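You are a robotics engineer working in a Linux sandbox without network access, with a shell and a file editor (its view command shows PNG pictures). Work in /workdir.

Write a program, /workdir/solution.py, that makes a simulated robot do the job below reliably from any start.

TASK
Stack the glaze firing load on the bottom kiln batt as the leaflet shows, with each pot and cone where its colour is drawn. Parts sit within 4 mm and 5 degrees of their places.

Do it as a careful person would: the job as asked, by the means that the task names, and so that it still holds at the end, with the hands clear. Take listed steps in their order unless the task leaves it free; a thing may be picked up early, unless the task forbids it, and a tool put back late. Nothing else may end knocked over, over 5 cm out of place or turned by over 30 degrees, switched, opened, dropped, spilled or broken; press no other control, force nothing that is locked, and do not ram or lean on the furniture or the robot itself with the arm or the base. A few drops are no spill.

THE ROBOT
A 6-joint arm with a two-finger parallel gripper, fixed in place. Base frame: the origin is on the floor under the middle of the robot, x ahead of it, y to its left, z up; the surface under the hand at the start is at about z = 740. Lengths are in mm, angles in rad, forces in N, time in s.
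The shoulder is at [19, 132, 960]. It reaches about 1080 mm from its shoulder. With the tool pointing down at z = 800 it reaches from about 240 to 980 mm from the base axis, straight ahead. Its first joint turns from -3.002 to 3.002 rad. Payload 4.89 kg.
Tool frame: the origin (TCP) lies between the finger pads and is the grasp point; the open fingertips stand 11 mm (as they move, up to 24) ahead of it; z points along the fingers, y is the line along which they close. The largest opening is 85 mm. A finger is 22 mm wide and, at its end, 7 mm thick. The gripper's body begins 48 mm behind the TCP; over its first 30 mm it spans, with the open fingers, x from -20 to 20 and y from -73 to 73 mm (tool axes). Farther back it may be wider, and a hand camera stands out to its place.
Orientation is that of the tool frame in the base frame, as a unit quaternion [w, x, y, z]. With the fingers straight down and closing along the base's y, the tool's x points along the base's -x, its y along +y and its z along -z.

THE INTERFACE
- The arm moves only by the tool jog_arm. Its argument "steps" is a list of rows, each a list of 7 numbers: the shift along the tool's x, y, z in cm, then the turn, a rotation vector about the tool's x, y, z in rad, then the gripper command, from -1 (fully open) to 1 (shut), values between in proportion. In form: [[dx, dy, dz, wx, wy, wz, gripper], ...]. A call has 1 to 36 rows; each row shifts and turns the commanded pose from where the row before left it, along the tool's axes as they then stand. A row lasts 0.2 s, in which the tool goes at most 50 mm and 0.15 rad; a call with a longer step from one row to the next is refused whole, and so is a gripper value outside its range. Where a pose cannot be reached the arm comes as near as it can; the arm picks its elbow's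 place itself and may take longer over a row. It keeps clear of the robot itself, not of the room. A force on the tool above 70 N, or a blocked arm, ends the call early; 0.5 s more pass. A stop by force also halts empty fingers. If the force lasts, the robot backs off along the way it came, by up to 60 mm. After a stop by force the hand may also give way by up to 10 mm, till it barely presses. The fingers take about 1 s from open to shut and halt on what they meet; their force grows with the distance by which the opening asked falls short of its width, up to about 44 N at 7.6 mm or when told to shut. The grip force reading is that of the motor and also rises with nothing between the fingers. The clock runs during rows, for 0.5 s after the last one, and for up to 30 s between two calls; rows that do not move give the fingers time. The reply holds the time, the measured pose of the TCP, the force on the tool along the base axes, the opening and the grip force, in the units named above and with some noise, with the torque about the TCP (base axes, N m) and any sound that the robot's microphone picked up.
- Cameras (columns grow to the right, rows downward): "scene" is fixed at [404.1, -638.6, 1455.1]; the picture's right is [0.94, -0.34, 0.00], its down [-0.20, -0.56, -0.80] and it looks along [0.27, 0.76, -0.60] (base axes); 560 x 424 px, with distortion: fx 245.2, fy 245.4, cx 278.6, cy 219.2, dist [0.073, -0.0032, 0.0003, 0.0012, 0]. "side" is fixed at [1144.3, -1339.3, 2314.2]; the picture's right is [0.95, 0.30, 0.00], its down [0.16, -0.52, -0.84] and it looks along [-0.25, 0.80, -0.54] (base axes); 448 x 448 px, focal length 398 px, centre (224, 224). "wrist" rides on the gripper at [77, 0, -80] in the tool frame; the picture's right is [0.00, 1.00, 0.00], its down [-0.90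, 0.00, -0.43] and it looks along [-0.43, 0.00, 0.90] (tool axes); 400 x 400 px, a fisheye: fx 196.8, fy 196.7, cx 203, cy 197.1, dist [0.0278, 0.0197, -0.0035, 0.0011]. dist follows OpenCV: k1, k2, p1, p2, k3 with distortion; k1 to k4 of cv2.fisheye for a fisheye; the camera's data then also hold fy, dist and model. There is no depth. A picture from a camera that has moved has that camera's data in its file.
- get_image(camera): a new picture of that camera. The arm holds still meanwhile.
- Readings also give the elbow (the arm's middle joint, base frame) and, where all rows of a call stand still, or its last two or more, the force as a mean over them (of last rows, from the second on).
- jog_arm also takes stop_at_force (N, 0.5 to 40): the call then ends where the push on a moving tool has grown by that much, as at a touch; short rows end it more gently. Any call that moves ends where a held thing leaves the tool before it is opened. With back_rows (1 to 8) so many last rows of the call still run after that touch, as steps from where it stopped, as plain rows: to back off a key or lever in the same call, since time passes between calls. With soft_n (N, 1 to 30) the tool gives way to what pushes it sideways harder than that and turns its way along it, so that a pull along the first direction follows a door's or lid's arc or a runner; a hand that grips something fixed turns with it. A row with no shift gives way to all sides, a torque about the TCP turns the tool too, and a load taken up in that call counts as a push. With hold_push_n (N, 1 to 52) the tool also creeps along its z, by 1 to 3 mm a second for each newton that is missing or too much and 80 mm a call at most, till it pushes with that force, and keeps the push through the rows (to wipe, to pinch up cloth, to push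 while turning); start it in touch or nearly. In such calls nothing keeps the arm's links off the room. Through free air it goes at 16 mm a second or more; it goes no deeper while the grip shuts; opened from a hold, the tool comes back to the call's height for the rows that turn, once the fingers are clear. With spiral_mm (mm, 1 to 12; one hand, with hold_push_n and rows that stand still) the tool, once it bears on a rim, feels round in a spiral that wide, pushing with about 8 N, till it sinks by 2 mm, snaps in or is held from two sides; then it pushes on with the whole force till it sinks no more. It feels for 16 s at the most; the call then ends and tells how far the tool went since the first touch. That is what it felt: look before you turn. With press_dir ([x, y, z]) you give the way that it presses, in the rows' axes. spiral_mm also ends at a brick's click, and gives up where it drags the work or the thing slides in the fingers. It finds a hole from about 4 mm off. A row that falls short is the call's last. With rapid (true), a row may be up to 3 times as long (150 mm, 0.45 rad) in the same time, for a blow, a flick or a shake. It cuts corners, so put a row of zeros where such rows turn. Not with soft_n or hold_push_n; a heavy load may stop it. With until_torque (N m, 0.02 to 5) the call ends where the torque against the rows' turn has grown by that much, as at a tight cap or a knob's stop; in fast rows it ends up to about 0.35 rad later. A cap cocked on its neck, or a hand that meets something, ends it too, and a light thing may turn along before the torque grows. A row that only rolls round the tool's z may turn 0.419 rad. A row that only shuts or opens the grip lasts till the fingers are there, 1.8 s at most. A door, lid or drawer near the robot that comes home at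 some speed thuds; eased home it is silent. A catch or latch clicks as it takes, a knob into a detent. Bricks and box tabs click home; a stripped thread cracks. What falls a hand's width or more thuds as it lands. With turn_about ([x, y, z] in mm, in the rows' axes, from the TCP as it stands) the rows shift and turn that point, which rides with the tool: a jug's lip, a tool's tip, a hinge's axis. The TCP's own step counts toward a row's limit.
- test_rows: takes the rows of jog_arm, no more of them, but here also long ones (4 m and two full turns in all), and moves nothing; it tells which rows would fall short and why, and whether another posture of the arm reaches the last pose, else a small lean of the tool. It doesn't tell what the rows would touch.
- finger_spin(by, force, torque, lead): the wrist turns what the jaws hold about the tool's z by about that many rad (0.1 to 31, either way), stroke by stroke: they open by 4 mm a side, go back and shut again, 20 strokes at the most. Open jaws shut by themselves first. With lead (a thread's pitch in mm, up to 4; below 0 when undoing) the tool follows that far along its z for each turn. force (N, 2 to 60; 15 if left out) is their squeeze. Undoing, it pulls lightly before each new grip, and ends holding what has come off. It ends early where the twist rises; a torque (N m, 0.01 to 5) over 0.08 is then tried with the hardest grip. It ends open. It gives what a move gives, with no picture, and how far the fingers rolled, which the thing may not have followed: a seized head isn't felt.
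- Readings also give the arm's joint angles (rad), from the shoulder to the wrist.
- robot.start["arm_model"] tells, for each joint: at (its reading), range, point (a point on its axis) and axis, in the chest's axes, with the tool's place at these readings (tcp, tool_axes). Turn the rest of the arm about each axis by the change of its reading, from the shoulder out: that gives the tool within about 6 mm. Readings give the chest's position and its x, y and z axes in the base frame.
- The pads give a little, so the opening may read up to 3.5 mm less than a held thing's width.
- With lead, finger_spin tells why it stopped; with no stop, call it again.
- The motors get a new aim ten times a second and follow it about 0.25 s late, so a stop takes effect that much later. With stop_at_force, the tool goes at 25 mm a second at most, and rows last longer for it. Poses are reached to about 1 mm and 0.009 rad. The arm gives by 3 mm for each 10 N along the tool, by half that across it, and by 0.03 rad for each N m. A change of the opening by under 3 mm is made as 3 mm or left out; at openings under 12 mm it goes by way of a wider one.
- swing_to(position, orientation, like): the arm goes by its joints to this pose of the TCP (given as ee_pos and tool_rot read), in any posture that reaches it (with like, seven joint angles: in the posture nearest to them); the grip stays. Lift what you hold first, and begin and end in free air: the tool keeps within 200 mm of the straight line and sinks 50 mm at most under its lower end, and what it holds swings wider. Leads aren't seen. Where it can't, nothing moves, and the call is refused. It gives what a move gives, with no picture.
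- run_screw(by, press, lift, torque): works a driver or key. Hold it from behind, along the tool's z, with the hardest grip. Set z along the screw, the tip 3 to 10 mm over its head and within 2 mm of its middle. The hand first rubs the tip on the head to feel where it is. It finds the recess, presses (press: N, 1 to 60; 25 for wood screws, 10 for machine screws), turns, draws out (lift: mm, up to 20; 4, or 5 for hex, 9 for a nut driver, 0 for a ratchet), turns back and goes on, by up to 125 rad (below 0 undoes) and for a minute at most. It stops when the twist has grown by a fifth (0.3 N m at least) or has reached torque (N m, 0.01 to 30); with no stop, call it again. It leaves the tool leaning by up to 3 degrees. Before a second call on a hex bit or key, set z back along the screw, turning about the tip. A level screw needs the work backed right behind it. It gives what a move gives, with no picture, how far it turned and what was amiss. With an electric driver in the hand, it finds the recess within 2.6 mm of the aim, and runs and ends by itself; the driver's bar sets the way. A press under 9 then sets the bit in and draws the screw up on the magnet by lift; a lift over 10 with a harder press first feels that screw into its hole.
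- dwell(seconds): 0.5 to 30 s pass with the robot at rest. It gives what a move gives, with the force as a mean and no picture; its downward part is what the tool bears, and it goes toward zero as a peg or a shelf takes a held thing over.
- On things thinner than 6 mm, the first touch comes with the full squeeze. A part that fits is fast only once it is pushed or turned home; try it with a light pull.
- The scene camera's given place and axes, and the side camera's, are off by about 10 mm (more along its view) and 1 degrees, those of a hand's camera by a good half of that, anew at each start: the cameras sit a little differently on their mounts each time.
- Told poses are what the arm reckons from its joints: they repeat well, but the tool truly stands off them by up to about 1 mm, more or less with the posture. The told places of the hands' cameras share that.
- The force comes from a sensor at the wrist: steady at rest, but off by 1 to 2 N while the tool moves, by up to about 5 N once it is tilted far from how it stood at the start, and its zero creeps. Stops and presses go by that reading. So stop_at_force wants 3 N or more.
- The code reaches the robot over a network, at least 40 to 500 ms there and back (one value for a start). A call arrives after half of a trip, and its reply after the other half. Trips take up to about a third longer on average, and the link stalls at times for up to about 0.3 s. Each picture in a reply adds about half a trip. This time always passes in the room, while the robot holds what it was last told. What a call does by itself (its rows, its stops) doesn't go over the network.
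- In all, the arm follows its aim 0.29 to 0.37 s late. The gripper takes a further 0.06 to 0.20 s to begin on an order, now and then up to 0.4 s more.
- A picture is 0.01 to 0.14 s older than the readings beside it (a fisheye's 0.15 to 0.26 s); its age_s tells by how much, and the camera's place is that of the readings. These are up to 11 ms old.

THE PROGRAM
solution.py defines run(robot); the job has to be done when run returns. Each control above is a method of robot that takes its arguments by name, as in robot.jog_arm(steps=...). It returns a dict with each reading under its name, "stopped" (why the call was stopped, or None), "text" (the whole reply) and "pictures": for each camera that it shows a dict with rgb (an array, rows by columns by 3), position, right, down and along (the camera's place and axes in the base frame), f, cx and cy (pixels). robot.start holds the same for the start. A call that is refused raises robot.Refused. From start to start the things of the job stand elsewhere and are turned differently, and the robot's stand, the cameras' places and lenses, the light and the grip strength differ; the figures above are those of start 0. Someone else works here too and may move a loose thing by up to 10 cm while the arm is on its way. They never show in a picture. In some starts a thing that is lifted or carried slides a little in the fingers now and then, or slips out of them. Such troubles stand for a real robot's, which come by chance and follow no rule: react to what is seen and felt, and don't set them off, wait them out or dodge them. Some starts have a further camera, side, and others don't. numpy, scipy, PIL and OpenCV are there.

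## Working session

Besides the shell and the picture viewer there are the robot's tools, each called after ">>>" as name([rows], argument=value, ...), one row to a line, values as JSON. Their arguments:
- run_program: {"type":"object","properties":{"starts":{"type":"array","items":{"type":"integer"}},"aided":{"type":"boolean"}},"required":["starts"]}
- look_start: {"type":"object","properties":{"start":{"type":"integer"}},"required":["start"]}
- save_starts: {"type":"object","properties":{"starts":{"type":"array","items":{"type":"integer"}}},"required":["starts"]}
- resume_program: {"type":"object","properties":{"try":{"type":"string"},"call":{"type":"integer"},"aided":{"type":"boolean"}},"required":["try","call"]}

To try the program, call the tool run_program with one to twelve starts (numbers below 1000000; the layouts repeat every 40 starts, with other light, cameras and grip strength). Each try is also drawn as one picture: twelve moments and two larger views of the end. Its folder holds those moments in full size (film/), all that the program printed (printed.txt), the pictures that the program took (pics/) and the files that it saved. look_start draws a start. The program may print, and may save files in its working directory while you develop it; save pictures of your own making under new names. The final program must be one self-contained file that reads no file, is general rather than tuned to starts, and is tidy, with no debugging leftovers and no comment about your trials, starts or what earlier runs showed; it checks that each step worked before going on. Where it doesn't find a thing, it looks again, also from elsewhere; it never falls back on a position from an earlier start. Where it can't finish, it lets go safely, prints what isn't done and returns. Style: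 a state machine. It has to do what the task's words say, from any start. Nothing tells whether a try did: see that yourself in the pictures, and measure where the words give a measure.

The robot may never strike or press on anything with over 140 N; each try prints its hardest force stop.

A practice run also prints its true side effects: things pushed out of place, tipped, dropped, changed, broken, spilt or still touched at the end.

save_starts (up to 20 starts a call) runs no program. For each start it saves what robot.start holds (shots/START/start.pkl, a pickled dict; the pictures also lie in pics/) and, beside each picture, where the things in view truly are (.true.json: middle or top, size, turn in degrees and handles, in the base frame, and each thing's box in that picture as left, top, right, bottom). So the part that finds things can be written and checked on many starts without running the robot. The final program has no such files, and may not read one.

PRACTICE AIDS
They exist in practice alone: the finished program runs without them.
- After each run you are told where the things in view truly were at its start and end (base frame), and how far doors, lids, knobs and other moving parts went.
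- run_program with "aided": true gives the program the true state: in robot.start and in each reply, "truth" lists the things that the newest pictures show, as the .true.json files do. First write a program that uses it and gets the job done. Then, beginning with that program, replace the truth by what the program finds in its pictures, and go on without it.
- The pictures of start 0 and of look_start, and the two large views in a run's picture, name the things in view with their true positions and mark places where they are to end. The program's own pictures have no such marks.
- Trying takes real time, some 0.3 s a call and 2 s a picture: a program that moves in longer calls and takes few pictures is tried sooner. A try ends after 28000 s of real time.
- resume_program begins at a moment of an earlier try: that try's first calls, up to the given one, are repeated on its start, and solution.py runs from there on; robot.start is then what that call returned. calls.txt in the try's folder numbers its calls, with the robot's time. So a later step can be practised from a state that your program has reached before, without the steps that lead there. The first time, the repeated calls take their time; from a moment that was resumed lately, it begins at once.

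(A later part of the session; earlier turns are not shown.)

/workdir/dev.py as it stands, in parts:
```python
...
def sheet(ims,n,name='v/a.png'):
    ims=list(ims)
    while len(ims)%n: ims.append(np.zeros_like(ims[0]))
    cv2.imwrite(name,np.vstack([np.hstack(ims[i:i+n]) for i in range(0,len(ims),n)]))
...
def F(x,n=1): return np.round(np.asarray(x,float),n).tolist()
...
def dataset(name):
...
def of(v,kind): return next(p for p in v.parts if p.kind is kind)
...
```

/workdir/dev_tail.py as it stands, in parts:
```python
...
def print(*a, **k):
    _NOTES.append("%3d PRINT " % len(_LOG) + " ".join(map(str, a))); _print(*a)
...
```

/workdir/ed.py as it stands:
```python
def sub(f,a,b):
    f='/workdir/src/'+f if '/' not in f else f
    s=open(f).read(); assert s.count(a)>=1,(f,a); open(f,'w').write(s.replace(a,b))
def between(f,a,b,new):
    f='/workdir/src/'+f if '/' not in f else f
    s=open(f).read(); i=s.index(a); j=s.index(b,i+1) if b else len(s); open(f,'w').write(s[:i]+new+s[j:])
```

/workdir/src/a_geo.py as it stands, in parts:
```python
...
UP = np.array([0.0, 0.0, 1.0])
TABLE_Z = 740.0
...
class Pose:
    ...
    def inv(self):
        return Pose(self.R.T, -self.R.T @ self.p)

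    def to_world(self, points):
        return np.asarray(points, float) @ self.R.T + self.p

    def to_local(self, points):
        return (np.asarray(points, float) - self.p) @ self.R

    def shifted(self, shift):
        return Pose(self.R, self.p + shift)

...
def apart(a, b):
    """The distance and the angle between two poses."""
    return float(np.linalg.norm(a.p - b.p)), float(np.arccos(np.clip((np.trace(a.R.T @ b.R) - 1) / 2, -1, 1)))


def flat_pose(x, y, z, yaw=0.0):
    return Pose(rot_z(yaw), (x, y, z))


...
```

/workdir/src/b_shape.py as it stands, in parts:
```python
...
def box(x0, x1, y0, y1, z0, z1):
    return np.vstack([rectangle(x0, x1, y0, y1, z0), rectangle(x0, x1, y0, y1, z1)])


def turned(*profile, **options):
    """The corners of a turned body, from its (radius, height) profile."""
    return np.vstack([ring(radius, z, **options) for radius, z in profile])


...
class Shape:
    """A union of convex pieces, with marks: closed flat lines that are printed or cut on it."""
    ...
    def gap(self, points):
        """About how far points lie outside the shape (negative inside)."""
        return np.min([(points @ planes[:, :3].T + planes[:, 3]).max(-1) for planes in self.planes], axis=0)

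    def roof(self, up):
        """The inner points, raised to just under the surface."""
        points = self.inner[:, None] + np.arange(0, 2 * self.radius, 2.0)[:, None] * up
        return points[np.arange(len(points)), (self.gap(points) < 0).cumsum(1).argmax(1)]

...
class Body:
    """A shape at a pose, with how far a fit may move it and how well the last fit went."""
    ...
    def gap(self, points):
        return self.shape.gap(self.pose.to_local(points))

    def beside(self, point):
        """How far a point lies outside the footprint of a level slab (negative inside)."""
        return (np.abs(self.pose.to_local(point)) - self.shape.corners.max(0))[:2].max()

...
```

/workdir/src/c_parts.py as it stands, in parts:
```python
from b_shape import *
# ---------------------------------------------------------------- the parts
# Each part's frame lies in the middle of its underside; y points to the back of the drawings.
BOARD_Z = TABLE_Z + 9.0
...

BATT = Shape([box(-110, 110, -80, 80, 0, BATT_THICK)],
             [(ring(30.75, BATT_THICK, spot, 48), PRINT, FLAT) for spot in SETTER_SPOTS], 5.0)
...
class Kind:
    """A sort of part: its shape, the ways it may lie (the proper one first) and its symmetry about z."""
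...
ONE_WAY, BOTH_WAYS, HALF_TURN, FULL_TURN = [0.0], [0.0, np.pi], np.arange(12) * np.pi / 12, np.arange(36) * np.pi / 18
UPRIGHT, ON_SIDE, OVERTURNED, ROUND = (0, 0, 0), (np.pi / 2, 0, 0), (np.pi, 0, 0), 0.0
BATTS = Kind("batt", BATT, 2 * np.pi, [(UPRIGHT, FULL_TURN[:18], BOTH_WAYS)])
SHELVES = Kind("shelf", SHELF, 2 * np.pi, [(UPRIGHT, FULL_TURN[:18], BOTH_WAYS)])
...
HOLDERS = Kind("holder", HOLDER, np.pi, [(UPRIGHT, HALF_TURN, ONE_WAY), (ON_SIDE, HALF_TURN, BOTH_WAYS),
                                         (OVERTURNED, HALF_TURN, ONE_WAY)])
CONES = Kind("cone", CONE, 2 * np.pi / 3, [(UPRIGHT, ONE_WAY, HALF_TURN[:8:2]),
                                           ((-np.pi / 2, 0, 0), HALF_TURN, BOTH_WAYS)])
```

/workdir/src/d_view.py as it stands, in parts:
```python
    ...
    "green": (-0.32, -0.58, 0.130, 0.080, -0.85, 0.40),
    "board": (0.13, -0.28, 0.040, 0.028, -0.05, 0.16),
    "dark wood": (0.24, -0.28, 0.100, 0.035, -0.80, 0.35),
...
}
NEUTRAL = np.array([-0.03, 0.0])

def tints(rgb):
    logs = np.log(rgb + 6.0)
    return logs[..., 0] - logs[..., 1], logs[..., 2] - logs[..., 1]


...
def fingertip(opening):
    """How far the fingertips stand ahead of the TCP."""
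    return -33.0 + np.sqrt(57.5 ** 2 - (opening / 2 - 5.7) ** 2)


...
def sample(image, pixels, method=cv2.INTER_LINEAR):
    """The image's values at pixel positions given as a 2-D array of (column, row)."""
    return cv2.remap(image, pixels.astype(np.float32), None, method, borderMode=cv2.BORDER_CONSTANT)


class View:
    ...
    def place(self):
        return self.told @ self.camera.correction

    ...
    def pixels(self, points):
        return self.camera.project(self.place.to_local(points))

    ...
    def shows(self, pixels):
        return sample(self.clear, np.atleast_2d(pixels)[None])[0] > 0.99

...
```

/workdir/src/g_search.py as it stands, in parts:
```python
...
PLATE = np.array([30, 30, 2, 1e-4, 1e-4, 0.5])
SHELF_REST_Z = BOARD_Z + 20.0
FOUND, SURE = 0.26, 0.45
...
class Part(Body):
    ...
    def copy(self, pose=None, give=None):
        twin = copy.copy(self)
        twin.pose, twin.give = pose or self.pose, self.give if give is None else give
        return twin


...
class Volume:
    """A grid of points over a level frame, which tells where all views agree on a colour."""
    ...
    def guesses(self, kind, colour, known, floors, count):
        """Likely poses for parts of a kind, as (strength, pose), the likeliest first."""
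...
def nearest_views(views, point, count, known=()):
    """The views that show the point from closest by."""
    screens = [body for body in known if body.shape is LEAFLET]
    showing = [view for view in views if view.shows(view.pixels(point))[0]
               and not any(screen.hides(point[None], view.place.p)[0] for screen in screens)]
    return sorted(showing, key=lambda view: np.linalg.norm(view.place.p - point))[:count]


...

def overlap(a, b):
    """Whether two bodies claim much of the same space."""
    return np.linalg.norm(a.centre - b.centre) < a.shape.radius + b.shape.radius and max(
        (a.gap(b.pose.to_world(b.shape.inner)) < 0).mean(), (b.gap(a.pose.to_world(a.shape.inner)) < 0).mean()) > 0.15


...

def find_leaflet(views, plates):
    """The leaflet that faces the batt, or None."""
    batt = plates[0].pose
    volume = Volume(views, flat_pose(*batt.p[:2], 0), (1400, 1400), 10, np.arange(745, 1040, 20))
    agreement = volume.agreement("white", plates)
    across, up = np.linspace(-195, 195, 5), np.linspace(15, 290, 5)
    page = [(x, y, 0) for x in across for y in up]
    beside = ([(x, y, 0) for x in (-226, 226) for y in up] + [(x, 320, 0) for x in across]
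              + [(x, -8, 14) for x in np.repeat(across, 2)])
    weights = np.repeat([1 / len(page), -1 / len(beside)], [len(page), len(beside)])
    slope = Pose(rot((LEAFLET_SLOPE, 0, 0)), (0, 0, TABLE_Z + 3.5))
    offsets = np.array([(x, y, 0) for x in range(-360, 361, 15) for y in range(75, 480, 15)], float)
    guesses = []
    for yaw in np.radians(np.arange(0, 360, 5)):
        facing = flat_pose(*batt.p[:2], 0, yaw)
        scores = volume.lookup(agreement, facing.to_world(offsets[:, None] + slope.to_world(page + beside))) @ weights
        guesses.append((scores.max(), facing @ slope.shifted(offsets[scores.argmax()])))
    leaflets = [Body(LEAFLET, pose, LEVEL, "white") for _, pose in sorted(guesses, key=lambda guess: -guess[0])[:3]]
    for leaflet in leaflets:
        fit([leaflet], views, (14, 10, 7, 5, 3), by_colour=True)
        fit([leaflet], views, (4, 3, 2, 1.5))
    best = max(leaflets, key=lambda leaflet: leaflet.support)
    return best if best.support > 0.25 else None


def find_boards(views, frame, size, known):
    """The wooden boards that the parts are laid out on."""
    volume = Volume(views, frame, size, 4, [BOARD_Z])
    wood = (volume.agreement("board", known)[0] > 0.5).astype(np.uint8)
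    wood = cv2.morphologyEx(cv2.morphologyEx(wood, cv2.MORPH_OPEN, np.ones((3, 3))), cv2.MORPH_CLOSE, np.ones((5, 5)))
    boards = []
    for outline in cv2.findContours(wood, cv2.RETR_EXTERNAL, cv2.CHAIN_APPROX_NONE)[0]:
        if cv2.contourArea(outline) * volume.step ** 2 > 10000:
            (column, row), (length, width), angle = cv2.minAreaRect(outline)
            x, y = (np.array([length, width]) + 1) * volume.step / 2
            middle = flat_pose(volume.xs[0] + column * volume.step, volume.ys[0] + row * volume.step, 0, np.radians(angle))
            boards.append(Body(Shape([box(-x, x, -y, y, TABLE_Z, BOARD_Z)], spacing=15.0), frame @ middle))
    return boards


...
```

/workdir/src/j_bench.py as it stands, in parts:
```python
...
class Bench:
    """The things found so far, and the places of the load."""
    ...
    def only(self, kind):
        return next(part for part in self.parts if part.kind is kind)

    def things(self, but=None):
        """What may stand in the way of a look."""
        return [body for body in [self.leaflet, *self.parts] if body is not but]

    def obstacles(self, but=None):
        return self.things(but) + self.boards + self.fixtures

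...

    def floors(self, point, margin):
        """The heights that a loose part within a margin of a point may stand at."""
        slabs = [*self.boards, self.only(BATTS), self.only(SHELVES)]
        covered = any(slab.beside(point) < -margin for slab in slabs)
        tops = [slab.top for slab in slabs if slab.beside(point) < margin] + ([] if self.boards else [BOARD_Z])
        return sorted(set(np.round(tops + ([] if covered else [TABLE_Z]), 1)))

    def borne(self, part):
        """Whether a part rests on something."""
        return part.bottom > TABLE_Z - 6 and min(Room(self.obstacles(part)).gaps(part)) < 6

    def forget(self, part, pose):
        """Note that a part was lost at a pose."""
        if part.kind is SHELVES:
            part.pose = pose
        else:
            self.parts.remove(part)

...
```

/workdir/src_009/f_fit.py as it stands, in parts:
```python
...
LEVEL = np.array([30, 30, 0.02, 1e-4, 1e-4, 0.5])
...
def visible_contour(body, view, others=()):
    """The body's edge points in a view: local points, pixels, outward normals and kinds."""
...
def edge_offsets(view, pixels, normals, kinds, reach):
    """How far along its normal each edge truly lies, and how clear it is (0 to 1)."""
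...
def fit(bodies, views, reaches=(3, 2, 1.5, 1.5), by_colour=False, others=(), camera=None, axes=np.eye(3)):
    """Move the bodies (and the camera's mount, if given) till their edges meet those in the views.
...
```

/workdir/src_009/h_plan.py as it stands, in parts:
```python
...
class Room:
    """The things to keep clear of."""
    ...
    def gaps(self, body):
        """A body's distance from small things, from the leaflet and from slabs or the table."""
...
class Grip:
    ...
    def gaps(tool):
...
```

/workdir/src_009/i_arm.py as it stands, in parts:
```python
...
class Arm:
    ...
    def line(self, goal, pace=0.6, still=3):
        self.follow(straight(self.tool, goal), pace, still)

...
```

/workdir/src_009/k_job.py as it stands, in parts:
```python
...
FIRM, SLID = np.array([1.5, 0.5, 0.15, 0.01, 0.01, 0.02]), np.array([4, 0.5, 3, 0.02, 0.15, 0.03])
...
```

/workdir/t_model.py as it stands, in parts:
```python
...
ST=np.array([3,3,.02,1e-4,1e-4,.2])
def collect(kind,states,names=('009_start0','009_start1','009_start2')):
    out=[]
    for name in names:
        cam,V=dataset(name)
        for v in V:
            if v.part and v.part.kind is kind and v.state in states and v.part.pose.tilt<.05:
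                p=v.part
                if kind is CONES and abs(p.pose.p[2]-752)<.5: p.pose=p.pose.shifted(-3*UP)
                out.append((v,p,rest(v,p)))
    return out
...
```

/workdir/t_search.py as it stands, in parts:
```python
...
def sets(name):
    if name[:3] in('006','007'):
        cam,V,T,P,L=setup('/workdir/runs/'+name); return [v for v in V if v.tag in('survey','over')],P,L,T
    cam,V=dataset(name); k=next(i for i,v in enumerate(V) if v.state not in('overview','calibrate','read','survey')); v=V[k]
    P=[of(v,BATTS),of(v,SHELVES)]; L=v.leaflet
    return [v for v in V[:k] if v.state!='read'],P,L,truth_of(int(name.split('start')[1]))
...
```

View /workdir/v/a.png

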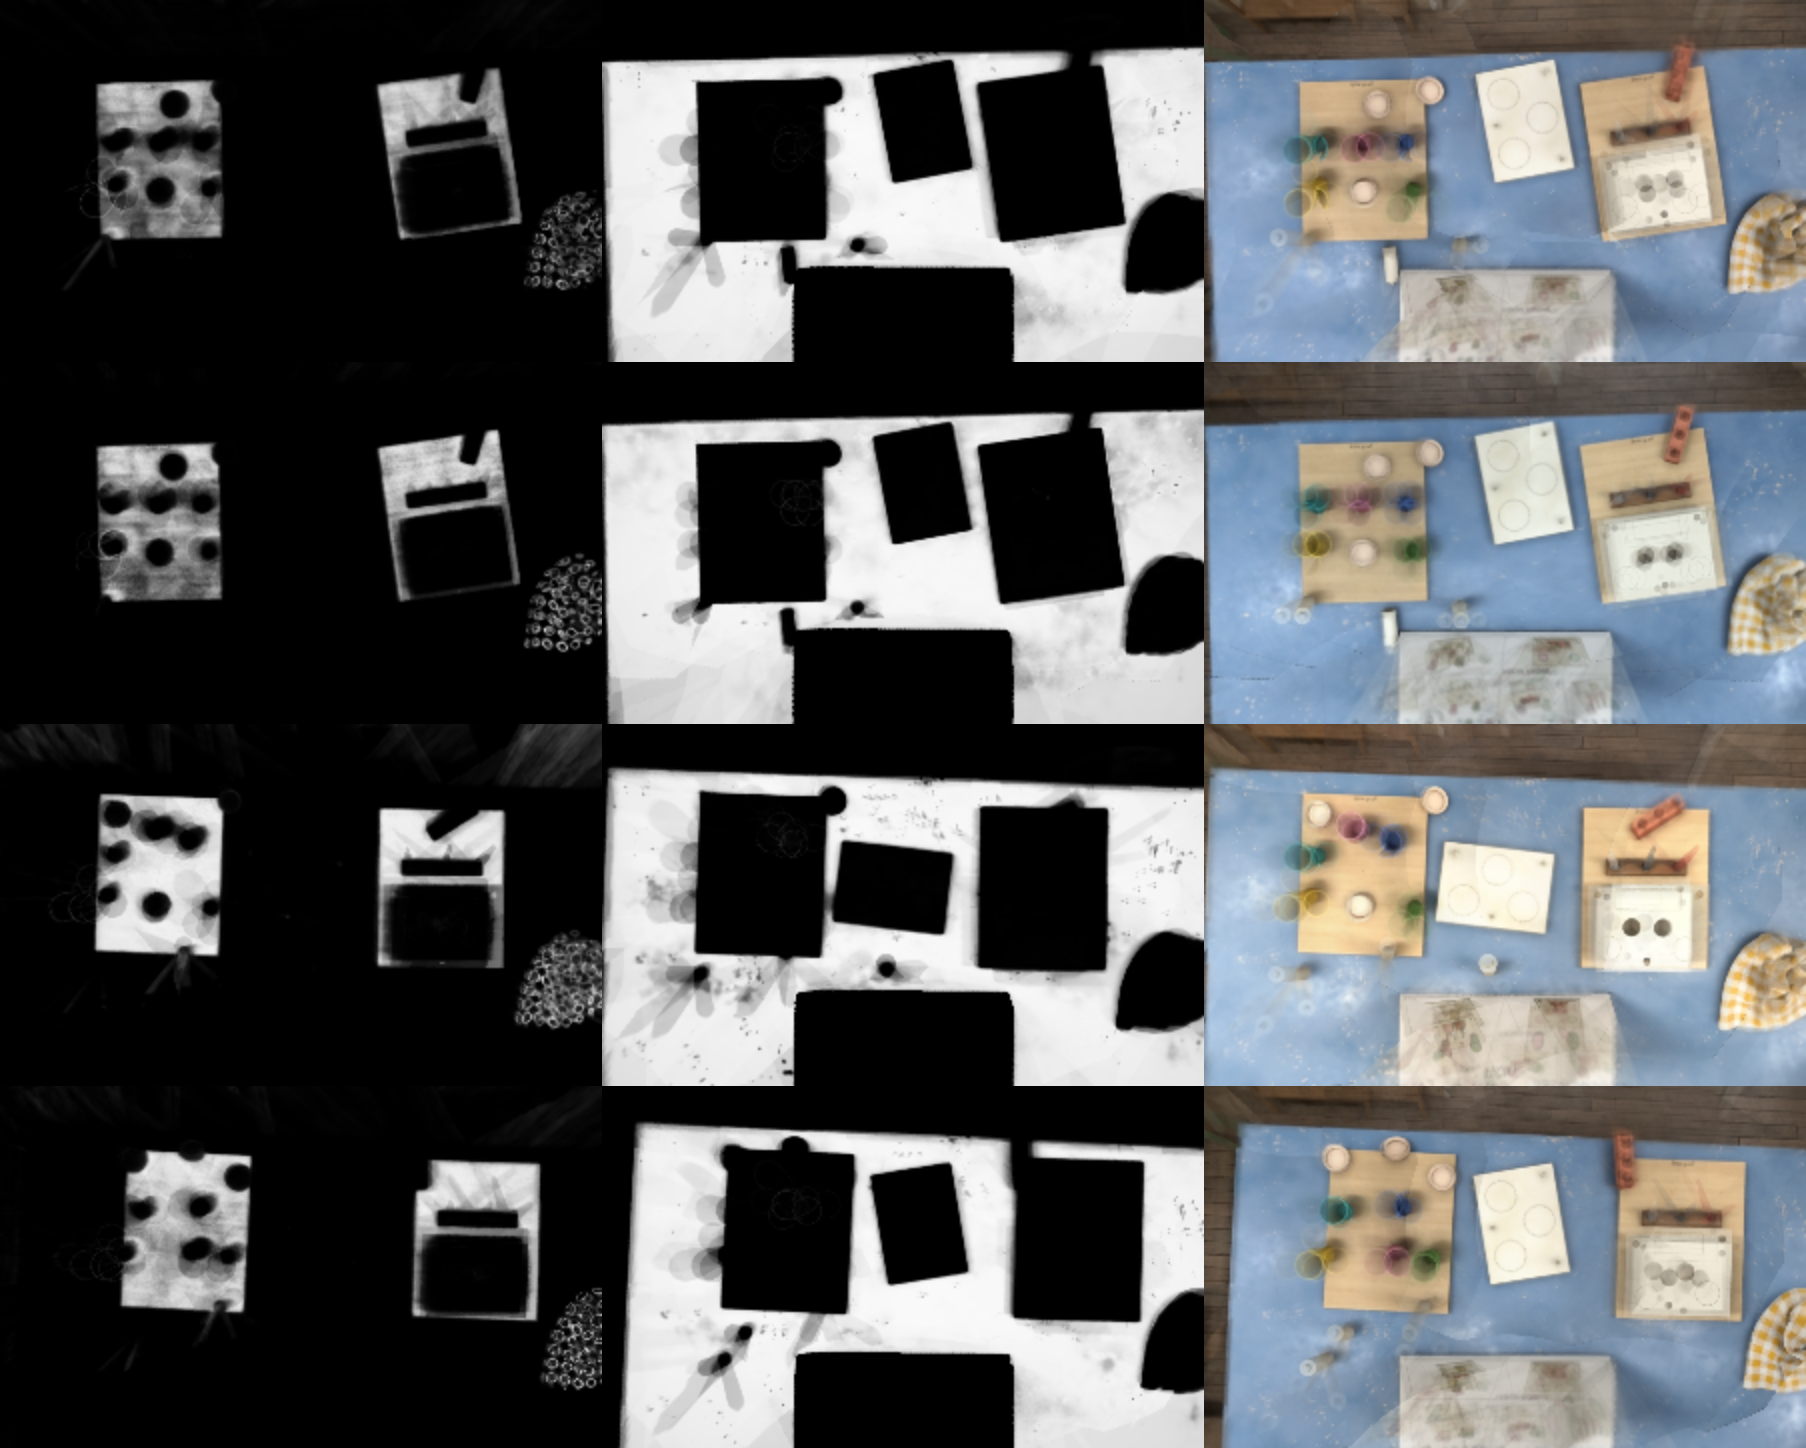

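```bash
cd /workdir; export OMP_NUM_THREADS=1 OPENBLAS_NUM_THREADS=1; python - <<'E'
from ed import *
between('g_search.py','def find_boards','# ------','''def find_boards(views, frame, size, known):
    """The wooden boards that the parts are laid out on."""
    boards = []
    for _, (pose,) in Volume(views, frame, size, 6, [BOARD_Z - 1]).guesses(BOARDS, "board", [], [TABLE_Z], 3):
        board = Body(BOARD, pose, LEVEL, "board")
        fit([board], views, (12, 8, 5), by_colour=True, others=known)
        fit([board], views, (4, 3, 2), others=known)
        if board.support > 0.3 and not any(overlap(board, other) for other in boards):
            boards.append(board)
    return boards


''')
sub('c_parts.py','''BATT = Shape(''','''BOARD = Shape([box(-124, 124, -158, 158, 0, BOARD_Z - TABLE_Z)], spacing=10.0)
BATT = Shape(''')
sub('c_parts.py','''BATTS = Kind(''','''BOARDS = Kind("board", BOARD, np.pi, [(UPRIGHT, FULL_TURN[:18], ONE_WAY)])
BATTS = Kind(''')
between('j_bench.py','    def floors(self','    def forget','''    def floors(self, point, margin):
        """The heights that a loose part within a margin of a point may stand at."""
        plates = [plate for plate in (self.only(BATTS), self.only(SHELVES)) if plate.beside(point) < margin]
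        covered = any(slab.beside(point) < -margin for slab in plates + self.boards)
        boarded = len(self.boards) < 2 or any(board.beside(point) < margin for board in self.boards)
        return [TABLE_Z] * (not covered) + [BOARD_Z] * boarded + [plate.top for plate in plates]

    def borne(self, part):
        """Whether a part rests on something."""
        return TABLE_Z - 6 < part.bottom < BOARD_Z + 6 or (
            part.bottom > BOARD_Z and min(Room(self.obstacles(part)).gaps(part)) < 6)

''')
E
cat > t.py <<'E'
from dev import *
sys.argv=sys.argv[:1]
from t_search import sets
for name in ['009_start5','007_start85','009_start0','009_start6','009_start1','009_start2','009_start3','007_start95','007_start98','007_start112','006_start53']:
    S,P,L,T=sets(name); B=Bench(P,L); fr,size=B.area@flat_pose(0,-180,0),(1200,720)
    bs=find_boards(S,fr,size,B.things()); o=[]
    for b in bs:
        e=[[],[]]
        for v in S:
            pts,px,n,k=visible_contour(b,v,B.things())
            if len(pts):
                f,c=edge_offsets(v,px,n,k,2.5); d=np.linalg.norm(b.pose.to_world(pts)-v.place.p,axis=1)/197
                for i,h in enumerate((124,158)): m=(abs(abs(pts[:,i])-h)<.01)&(c>.7)&(k==0); e[i]+=list((f*d)[m])
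        o.append((F(b.pose.p[:2]),round(b.support,2),F([np.median(x) for x in e])))
    print(name,o)
E
python t.py
```

```text
009_start5 [([790.5, -180.8], 0.47, [0.1, 1.4]), ([790.2, 398.7], 0.57, [0.1, 0.5])]
007_start85 [([788.8, -178.9], 0.48, [0.3, 1.5]), ([790.3, 400.9], 0.61, [0.3, 0.5])]
009_start0 [([791.4, -230.3], 0.54, [0.1, 1.1]), ([786.1, 334.8], 0.58, [0.2, 0.3])]
009_start6 [([789.9, -180.4], 0.54, [0.0, 1.2]), ([802.3, 402.7], 0.53, [0.3, 0.2])]
009_start1 [([778.4, -136.7], 0.56, [0.1, 1.0]), ([781.3, 411.5], 0.52, [0.3, 1.0])]
009_start2 [([790.9, -80.6], 0.54, [0.1, 1.2]), ([781.2, 521.4], 0.53, [0.4, 1.0])]
009_start3 [([789.6, -179.9], 0.46, [-0.1, 1.2]), ([781.7, 415.0], 0.56, [0.2, 0.3])]
007_start95 [([837.4, -229.3], 0.57, [0.4, 0.4]), ([850.5, 313.6], 0.56, [0.4, 1.0])]
007_start98 [([756.7, 431.0], 0.56, [0.3, 0.7]), ([369.1, 804.4], 0.63, [-0.0, 0.5])]
007_start112 [([788.8, -130.9], 0.45, [0.4, 1.5]), ([790.7, 433.2], 0.54, [0.4, 0.4])]
006_start53 [([650.4, 335.4], 0.55, [0.3, 1.4]), ([638.5, -216.0], 0.54, [0.2, 0.1])]
```

```bash
cd /workdir; export OMP_NUM_THREADS=1 OPENBLAS_NUM_THREADS=1; sed -i 's/box(-124, 124, -158, 158/box(-124, 124, -159, 159/' src/c_parts.py; cat > t.py <<'E'
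from dev import *
sys.argv=sys.argv[:1]
from t_search import sets
for name in ['009_start5','007_start85','009_start0','009_start6','009_start1','009_start2','009_start3','007_start95','007_start98','007_start112','006_start53','007_start82','007_start84','007_start89']:
    S,P,L,T=sets(name); B=Bench(P,L); fr,size=B.area@flat_pose(0,-180,0),(1200,720)
    bs=find_boards(S,fr,size,B.things()); o=[]
    for b in (P[0],P[1],bs[0],bs[1]):
        pts=b.pose.to_world(b.shape.roof(UP)); c=[]
        if b.shape is BOARD: pts=pts[P[1].shape.gap(P[1].pose.to_local(pts)*[1,1,0]+[0,0,4])>25]
        for v in nearest_views(S,b.centre,5):
            px=v.pixels(pts); c+=list(sample(v.smooth,px[None])[0][v.shows(px)])
        c=np.array(c); cl=(c.max(1)>250).mean(); c=c[c.max(1)<250]
        o.append((F(np.median(tints(c),1),3),int(np.median(c.max(1))),round(float(cl),1)))
    print(name,*o)
E
python t.py
```

```text
009_start5 ([0.035, -0.078], 228, 0.3) ([0.032, -0.072], 237, 0.3) ([0.147, -0.229], 176, 0.0) ([0.157, -0.241], 200, 0.0)
007_start85 ([-0.007, -0.061], 228, 0.1) ([-0.012, -0.051], 234, 0.0) ([0.105, -0.211], 176, 0.0) ([0.114, -0.226], 187, 0.0)
009_start0 ([0.048, -0.118], 240, 0.8) ([0.029, -0.113], 233, 0.9) ([0.169, -0.271], 201, 0.2) ([0.178, -0.273], 217, 0.3)
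009_start6 ([0.035, -0.095], 240, 0.6) ([0.032, -0.086], 228, 0.2) ([0.15, -0.248], 186, 0.0) ([0.154, -0.259], 211, 0.0)
009_start1 ([0.003, -0.066], 244, 0.6) ([0.005, -0.071], 243, 0.7) ([0.128, -0.259], 187, 0.2) ([0.15, -0.28], 203, 0.3)
009_start2 ([0.02, -0.088], 234, 0.0) ([0.024, -0.088], 234, 0.1) ([0.159, -0.27], 184, 0.0) ([0.159, -0.273], 209, 0.0)
009_start3 ([0.043, -0.152], 217, 0.0) ([0.043, -0.151], 225, 0.0) ([0.163, -0.319], 160, 0.0) ([0.168, -0.328], 183, 0.0)
007_start95 ([0.002, -0.107], 224, 0.2) ([-0.005, -0.093], 240, 0.3) ([0.117, -0.26], 182, 0.0) ([0.123, -0.275], 192, 0.0)
007_start98 ([0.056, -0.144], 243, 0.7) ([0.034, -0.107], 242, 0.8) ([0.171, -0.306], 205, 0.1) ([0.186, -0.32], 187, 0.3)
007_start112 ([0.016, -0.069], 219, 0.0) ([0.016, -0.063], 220, 0.0) ([0.134, -0.232], 179, 0.0) ([0.14, -0.247], 188, 0.0)
006_start53 ([-0.01, -0.072], 231, 0.0) ([-0.013, -0.063], 239, 0.0) ([0.108, -0.234], 183, 0.0) ([0.116, -0.252], 199, 0.0)
007_start82 ([0.019, -0.101], 210, 0.0) ([0.016, -0.096], 208, 0.0) ([0.132, -0.259], 152, 0.0) ([0.138, -0.269], 166, 0.0)
007_start84 ([0.035, -0.109], 203, 0.0) ([0.031, -0.103], 212, 0.0) ([0.151, -0.265], 163, 0.0) ([0.16, -0.28], 165, 0.0)
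007_start89 ([0.02, -0.125], 240, 0.9) ([0.013, -0.066], 235, 0.9) ([0.148, -0.285], 208, 0.3) ([0.155, -0.299], 222, 0.4)
```

```bash
cd /workdir; export OMP_NUM_THREADS=1 OPENBLAS_NUM_THREADS=1; cat > t.py <<'E'
from dev import *
ims=[]
for name in ['009_start0','009_start1']:
    cam,V=dataset(name)
    sh=next(of(v,SHELVES).pose for v in V if v.state=='locate')
    vs=[v for v in V if v.state=='locate' and v.part.kind in(HOLDERS,CONES)]
    vs=nearest_views(vs,sh.p,2)
    for v in vs:
        x,y=np.meshgrid(np.arange(-140,140,.5),np.arange(200,-110,-.5))
        im=sample(v.rgb,v.pixels(sh.to_world(np.dstack([x,y,0*x])))).astype(np.uint8)[:,:,::-1].copy()
        for k in range(-140,141,20): cv2.line(im,(2*(k+140),0),(2*(k+140),10),(0,0,255)); cv2.putText(im,str(k),(2*(k+140)-10,22),0,.35,(0,0,255))
        for k in range(-100,201,20): cv2.line(im,(0,2*(200-k)),(10,2*(200-k)),(0,0,255)); cv2.putText(im,str(k),(12,2*(200-k)+3),0,.35,(0,0,255))
        ims.append(im)
sheet(ims[:3],3)
E
python t.py
```

```text
(no output)
```

View /workdir/v/a.png

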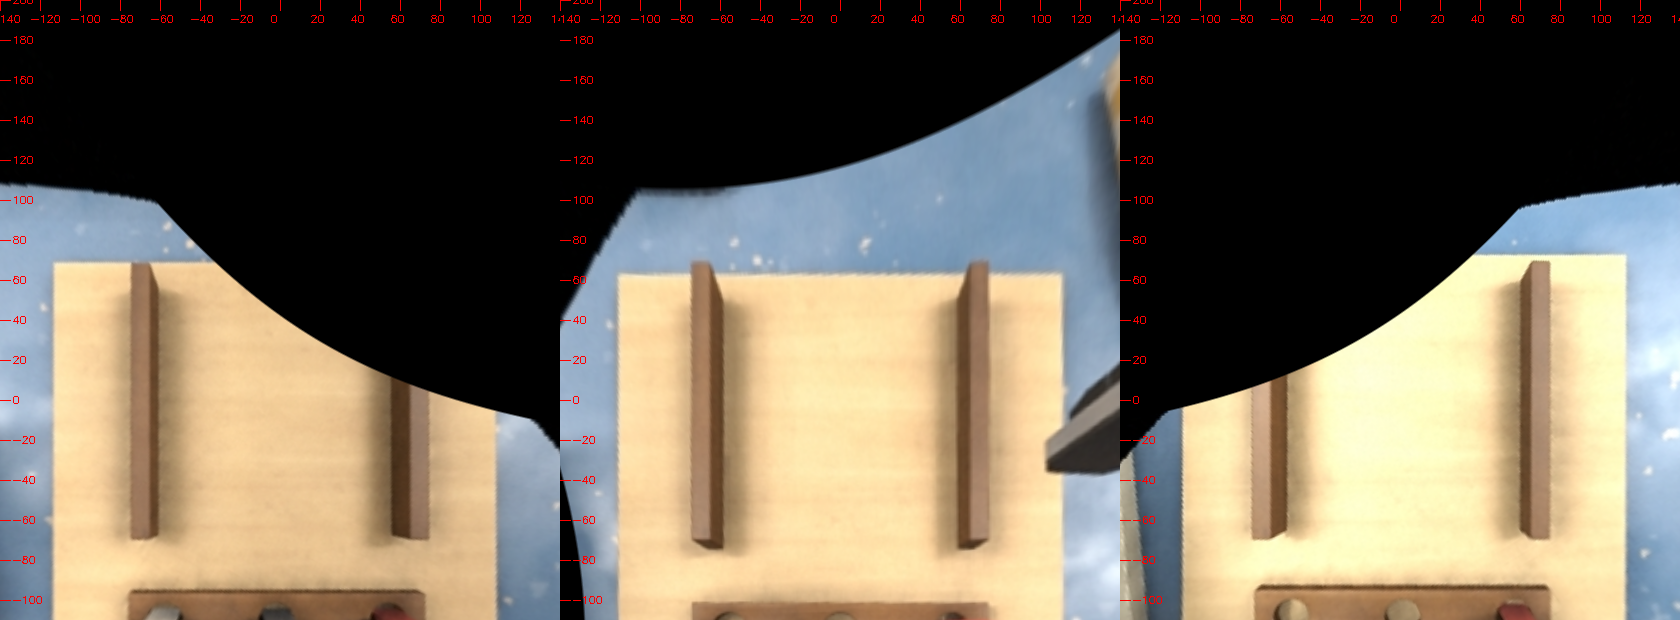

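```bash
cd /workdir; export OMP_NUM_THREADS=1 OPENBLAS_NUM_THREADS=1; python - <<'E'
from ed import *
sub('c_parts.py','''BATT = Shape(''','''BATTENS = Shape([box(x - 5, x + 5, -70, 70, -20, 0) for x in (-70, 70)], spacing=4.0)
RACK = Shape([box(-76, 76, -14, 14, 0, 11)], spacing=4.0)
BATT = Shape(''')
sub('d_view.py','"board": (0.13, -0.28,','"board": (0.145, -0.26,')
sub('g_search.py','''def find_leaflet(''','''def colour_cast(plates, views):
    """How the light tints what is white."""
    colours = [np.zeros((0, 3))]
    for plate in plates:
        for view in nearest_views(views, plate.centre, 5):
            pixels = view.pixels(plate.pose.to_world(plate.shape.roof(UP)))
            colours.append(sample(view.smooth, pixels[None])[0][view.shows(pixels)])
    colours = np.vstack(colours)
    colours = colours[colours.max(1) < 250]
    return np.median(tints(colours), 1) - PLATE_TINT if len(colours) > 60 else np.zeros(2)


def find_leaflet(''')
sub('d_view.py','NEUTRAL = np.array([-0.03, 0.0])','NEUTRAL, PLATE_TINT = np.array([-0.03, 0.0]), np.array([0.02, -0.095])')
sub('g_search.py','''def overlap(a, b):''','''def find_in_hand(part, view, hold):
    """The held part as the view shows it: where it was gripped, unless it has plainly slid or swung."""
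    tool = view.tool
    firm = part.copy(tool @ hold, FIRM)
    pads, tries = tool.to_world((0, 0, fingertip(view.opening) - 9)), []
    for swing in SWINGS:
        for slide in SLIDES:
            tries.append(part.copy(firm.pose.turned(swing * tool.R[:, 1], pads).shifted(tool.R @ slide), SLID))
            fit(tries[-1:], [view], (5, 3, 2, 1.5, 1.5), axes=tool.R)
    fit([firm], [view], (3, 2, 1.5, 1.5), axes=tool.R)

    def rating(one):
        shift, swing = np.linalg.norm(one.pose.to_world(firm.pose.to_local(pads)) - pads), apart(one.pose, firm.pose)[1]
        return one.support * min(1, one.seen / (firm.seen + 1)) * 0.85 * np.exp(-(shift / 25) ** 2 - (swing / 1.2) ** 2)

    slid = max(tries, key=rating)
    return slid if rating(slid) > max(firm.support, 0.3) else firm


def overlap(a, b):''')
sub('g_search.py','''SHELF_REST_Z =''','''FIRM, SLID = np.array([1.2, 0.5, 0.15, 0.01, 0.01, 0.02]), np.array([2.5, 0.5, 2.5, 0.02, 0.1, 0.03])
SWINGS = np.radians([0, 8, -8, 17, -17, 28, -28])
SLIDES = np.array([(0, 0, 0), (0, 0, 5), (0, 0, 10), (5, 0, 1), (-5, 0, 1), (0, 0, -4)], float)
SHELF_REST_Z =''')
E
cat > t_hand.py <<'E'
from dev import *
rng=np.random.default_rng(1); R={}
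for name in sys.argv[1:]:
    cam,V=dataset(name); last=None
    for v in V:
        if v.state=='place' and v.call-(last or 0)>12:
            last=v.call; p=v.part; tool=v.tool; hold=tool.inv()@p.pose; t0=time.time()
            a=find_in_hand(p,v,hold); d=tool.to_local(a.pose.p)-hold.p
            o=[]
            for k in range(3):
                sw=rng.normal(0,.15); sl=np.array([rng.normal(0,3),0,-abs(rng.normal(0,4))])
                h=tool.inv()@a.pose.turned(sw*tool.R[:,1],tool.to_world((0,0,14))).shifted(tool.R@sl)
                b=find_in_hand(p,v,h); o.append('%.1f/%.1f/%.0f'%(np.linalg.norm((b.pose.p-a.pose.p)[:2]),(b.pose.p-a.pose.p)[2],np.degrees(apart(a.pose,b.pose)[1])))
            print(name[-1],v.call,p.kind.name,'firm' if a.give is FIRM else 'SLID',F(d),'%.0f %.2f %d'%(np.degrees(apart(a.pose,p.pose)[1]),a.support,a.seen),'|',*o,'%.1fs'%((time.time()-t0)/4),flush=True)
E
python t_hand.py 009_start0 009_start5 > v/a.txt & python t_hand.py 009_start6 009_start2; wait; cat v/a.txt
```

```text
6 55 setter firm [-0.1, -0.5, -0.0] 0 0.60 71 | 0.3/0.3/0 0.2/0.2/0 0.3/0.3/0 0.2s
6 69 setter firm [-0.4, 0.5, -0.0] 0 0.59 76 | 0.1/0.2/0 0.2/-0.3/1 1.0/1.7/4 0.2s
6 83 setter firm [-0.2, -0.5, 0.0] 0 0.59 72 | 1.5/-0.6/0 0.6/-0.2/0 2.3/-0.9/1 0.2s
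6 97 pot firm [-0.1, 0.8, 0.1] 0 0.62 86 | 0.2/-0.2/0 0.2/-0.3/0 0.1/-0.1/0 0.2s
6 111 pot firm [-0.7, 0.6, -0.0] 0 0.65 86 | 0.1/-0.1/0 0.1/-0.0/0 0.0/0.1/0 0.2s
6 125 pot firm [0.6, -0.4, -0.1] 0 0.60 84 | 0.4/0.7/0 0.4/0.6/0 0.4/0.6/0 0.2s
6 139 prop firm [-0.8, -0.0, -0.0] 1 0.56 69 | 0.3/-0.7/1 0.3/-0.8/1 0.1/-0.4/0 0.2s
6 171 pot SLID [-4.1, 1.1, -0.4] 0 0.75 87 | 0.1/-0.0/0 0.1/0.0/0 0.1/0.1/0 0.2s
6 185 prop firm [-0.3, 0.6, -0.0] 1 0.56 67 | 0.1/-0.4/1 0.1/-0.2/1 0.1/-0.5/1 0.2s
6 260 prop SLID [-9.4, 1.4, 7.1] 2 0.75 78 | 0.3/-0.2/0 0.1/-0.0/0 0.1/-0.0/0 0.2s
2 54 setter firm [-0.5, -0.6, -0.1] 1 0.59 71 | 0.3/0.4/0 0.7/0.9/0 0.9/1.0/1 0.2s
2 68 setter firm [-0.7, -0.1, -0.0] 0 0.63 72 | 0.1/0.2/0 0.2/0.3/0 0.3/0.4/0 0.2s
2 82 setter firm [0.5, -0.4, 0.0] 0 0.52 68 | 0.8/-0.5/0 1.6/-0.9/0 1.7/-0.9/1 0.2s
2 96 pot firm [-0.3, 0.2, -0.1] 0 0.62 82 | 0.4/0.6/0 0.3/0.5/0 0.4/0.6/0 0.2s
2 110 pot firm [0.1, 0.7, -0.1] 0 0.61 84 | 0.5/1.1/0 0.4/0.9/0 0.8/1.8/0 0.2s
2 124 pot firm [0.7, -0.1, -0.1] 0 0.62 87 | 0.2/0.3/0 0.3/0.5/0 0.3/0.4/0 0.2s
2 138 prop firm [0.2, -0.5, -0.1] 0 0.57 70 | 0.5/1.3/1 0.5/1.3/1 0.6/1.4/1 0.2s
2 157 prop firm [1.5, -0.9, 0.0] 0 0.45 73 | 0.1/-0.3/0 1.2/3.0/2 0.6/0.9/0 0.2s
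2 176 prop firm [-1.0, 0.9, -0.0] 1 0.60 72 | 0.4/-0.9/0 0.2/-0.6/0 0.4/-1.2/0 0.2s
2 205 shelf firm [-1.1, -0.3, -0.2] 0 0.81 279 | 0.0/0.2/0 0.0/0.1/0 0.0/0.1/0 0.3s
2 220 pot firm [0.2, -0.7, -0.1] 0 0.65 86 | 0.2/0.3/0 0.2/0.3/0 0.2/0.3/0 0.2s
2 234 pot firm [0.8, -0.6, -0.1] 0 0.63 82 | 0.3/0.3/0 0.7/0.0/4 0.5/0.6/0 0.2s
2 248 holder firm [-0.6, -0.6, -0.1] 0 0.70 126 | 0.1/0.3/0 0.1/0.3/0 0.1/0.2/0 0.2s
2 262 cone SLID [-1.4, 0.2, -0.1] 5 0.82 33 | 0.4/-0.7/2 1.0/0.9/4 0.2/0.2/0 0.1s
2 277 cone firm [-0.7, 0.6, -0.0] 1 0.74 33 | 1.6/1.0/7 1.5/0.9/7 1.6/1.1/6 0.1s
2 292 cone firm [-1.5, -0.5, 0.0] 0 0.73 30 | 1.2/0.6/7 1.2/0.8/5 1.5/0.9/4 0.1s
0 55 setter firm [-0.3, -0.8, -0.1] 0 0.65 71 | 1.3/1.3/2 0.5/0.7/0 0.5/0.6/0 0.2s
0 69 setter firm [-0.7, -0.3, -0.0] 0 0.60 72 | 2.2/1.8/2 0.3/0.3/0 0.2/0.1/0 0.2s
0 83 setter firm [0.4, -0.2, 0.1] 1 0.67 76 | 0.4/-0.7/0 0.1/-0.2/0 0.4/-0.7/0 0.2s
0 97 pot firm [-0.5, 0.1, 0.0] 1 0.64 86 | 0.2/-0.2/0 0.2/-0.2/0 0.2/-0.1/0 0.2s
0 111 pot firm [0.6, -1.2, -0.1] 0 0.66 86 | 0.4/0.6/0 0.4/0.5/0 0.4/0.6/0 0.2s
0 125 pot firm [-0.2, -0.6, -0.0] 0 0.63 86 | 1.0/1.9/0 0.1/0.5/0 0.3/0.7/0 0.2s
0 139 prop firm [-0.7, 0.8, -0.0] 0 0.63 66 | 0.3/-0.8/1 0.5/-1.1/1 0.4/1.2/1 0.2s
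0 154 prop firm [-0.5, -0.0, -0.0] 0 0.60 68 | 0.2/-0.5/0 0.0/-0.1/0 0.2/-0.4/0 0.2s
0 178 prop firm [0.4, -0.6, 0.0] 0 0.60 69 | 0.3/-0.7/1 0.3/-0.8/1 0.2/-0.6/1 0.2s
0 201 shelf firm [-1.0, -0.3, -0.2] 0 0.77 253 | 0.0/0.0/0 0.0/0.0/0 0.0/0.0/0 0.3s
0 217 pot firm [-0.0, -0.8, -0.0] 0 0.69 86 | 0.1/-0.0/0 0.2/0.5/0 0.1/0.0/0 0.2s
0 231 pot firm [0.7, -0.7, 0.0] 0 0.68 86 | 0.2/-0.3/0 2.0/4.8/1 1.1/2.8/1 0.2s
0 245 holder firm [-1.2, 0.8, -0.0] 1 0.71 125 | 0.2/-0.4/0 0.2/-0.3/1 0.2/-0.3/1 0.2s
0 259 cone SLID [-2.3, 0.3, 2.9] 3 0.66 31 | 0.7/-1.2/1 0.2/-0.1/0 10.4/3.9/5 0.2s
0 275 cone SLID [0.3, 0.2, -1.2] 3 0.66 32 | 0.8/1.4/1 0.2/0.5/0 0.3/0.5/1 0.1s
0 290 cone SLID [-0.3, 0.5, -0.7] 1 0.63 25 | 1.5/3.9/2 1.0/2.6/2 0.1/-0.2/0 0.1s
0 308 cone SLID [-3.0, 0.3, 1.2] 2 0.66 27 | 0.7/-1.6/1 0.1/0.0/0 1.1/-2.5/2 0.2s
0 323 cone firm [-0.9, 0.6, -0.0] 1 0.69 24 | 3.1/5.3/2 3.5/5.9/3 0.3/-0.6/3 0.1s
5 54 setter firm [-0.2, -0.6, -0.0] 0 0.57 67 | 0.1/0.1/0 0.2/-0.2/0 0.4/-0.4/0 0.2s
5 68 setter firm [-0.3, -0.7, -0.0] 0 0.56 71 | 0.6/0.7/1 0.6/0.7/0 0.7/0.9/0 0.2s
5 82 setter firm [3.0, -0.7, 0.0] 0 0.55 67 | 0.7/0.9/0 0.7/0.8/0 0.5/0.5/0 0.2s
5 96 setter SLID [3.3, -0.8, -0.1] 1 0.65 70 | 0.1/-0.0/0 5.5/-3.6/7 0.1/0.0/0 0.2s
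5 110 setter firm [-0.6, -0.2, -0.0] 1 0.50 68 | 1.2/1.3/2 0.5/0.6/2 1.2/1.3/2 0.2s
```

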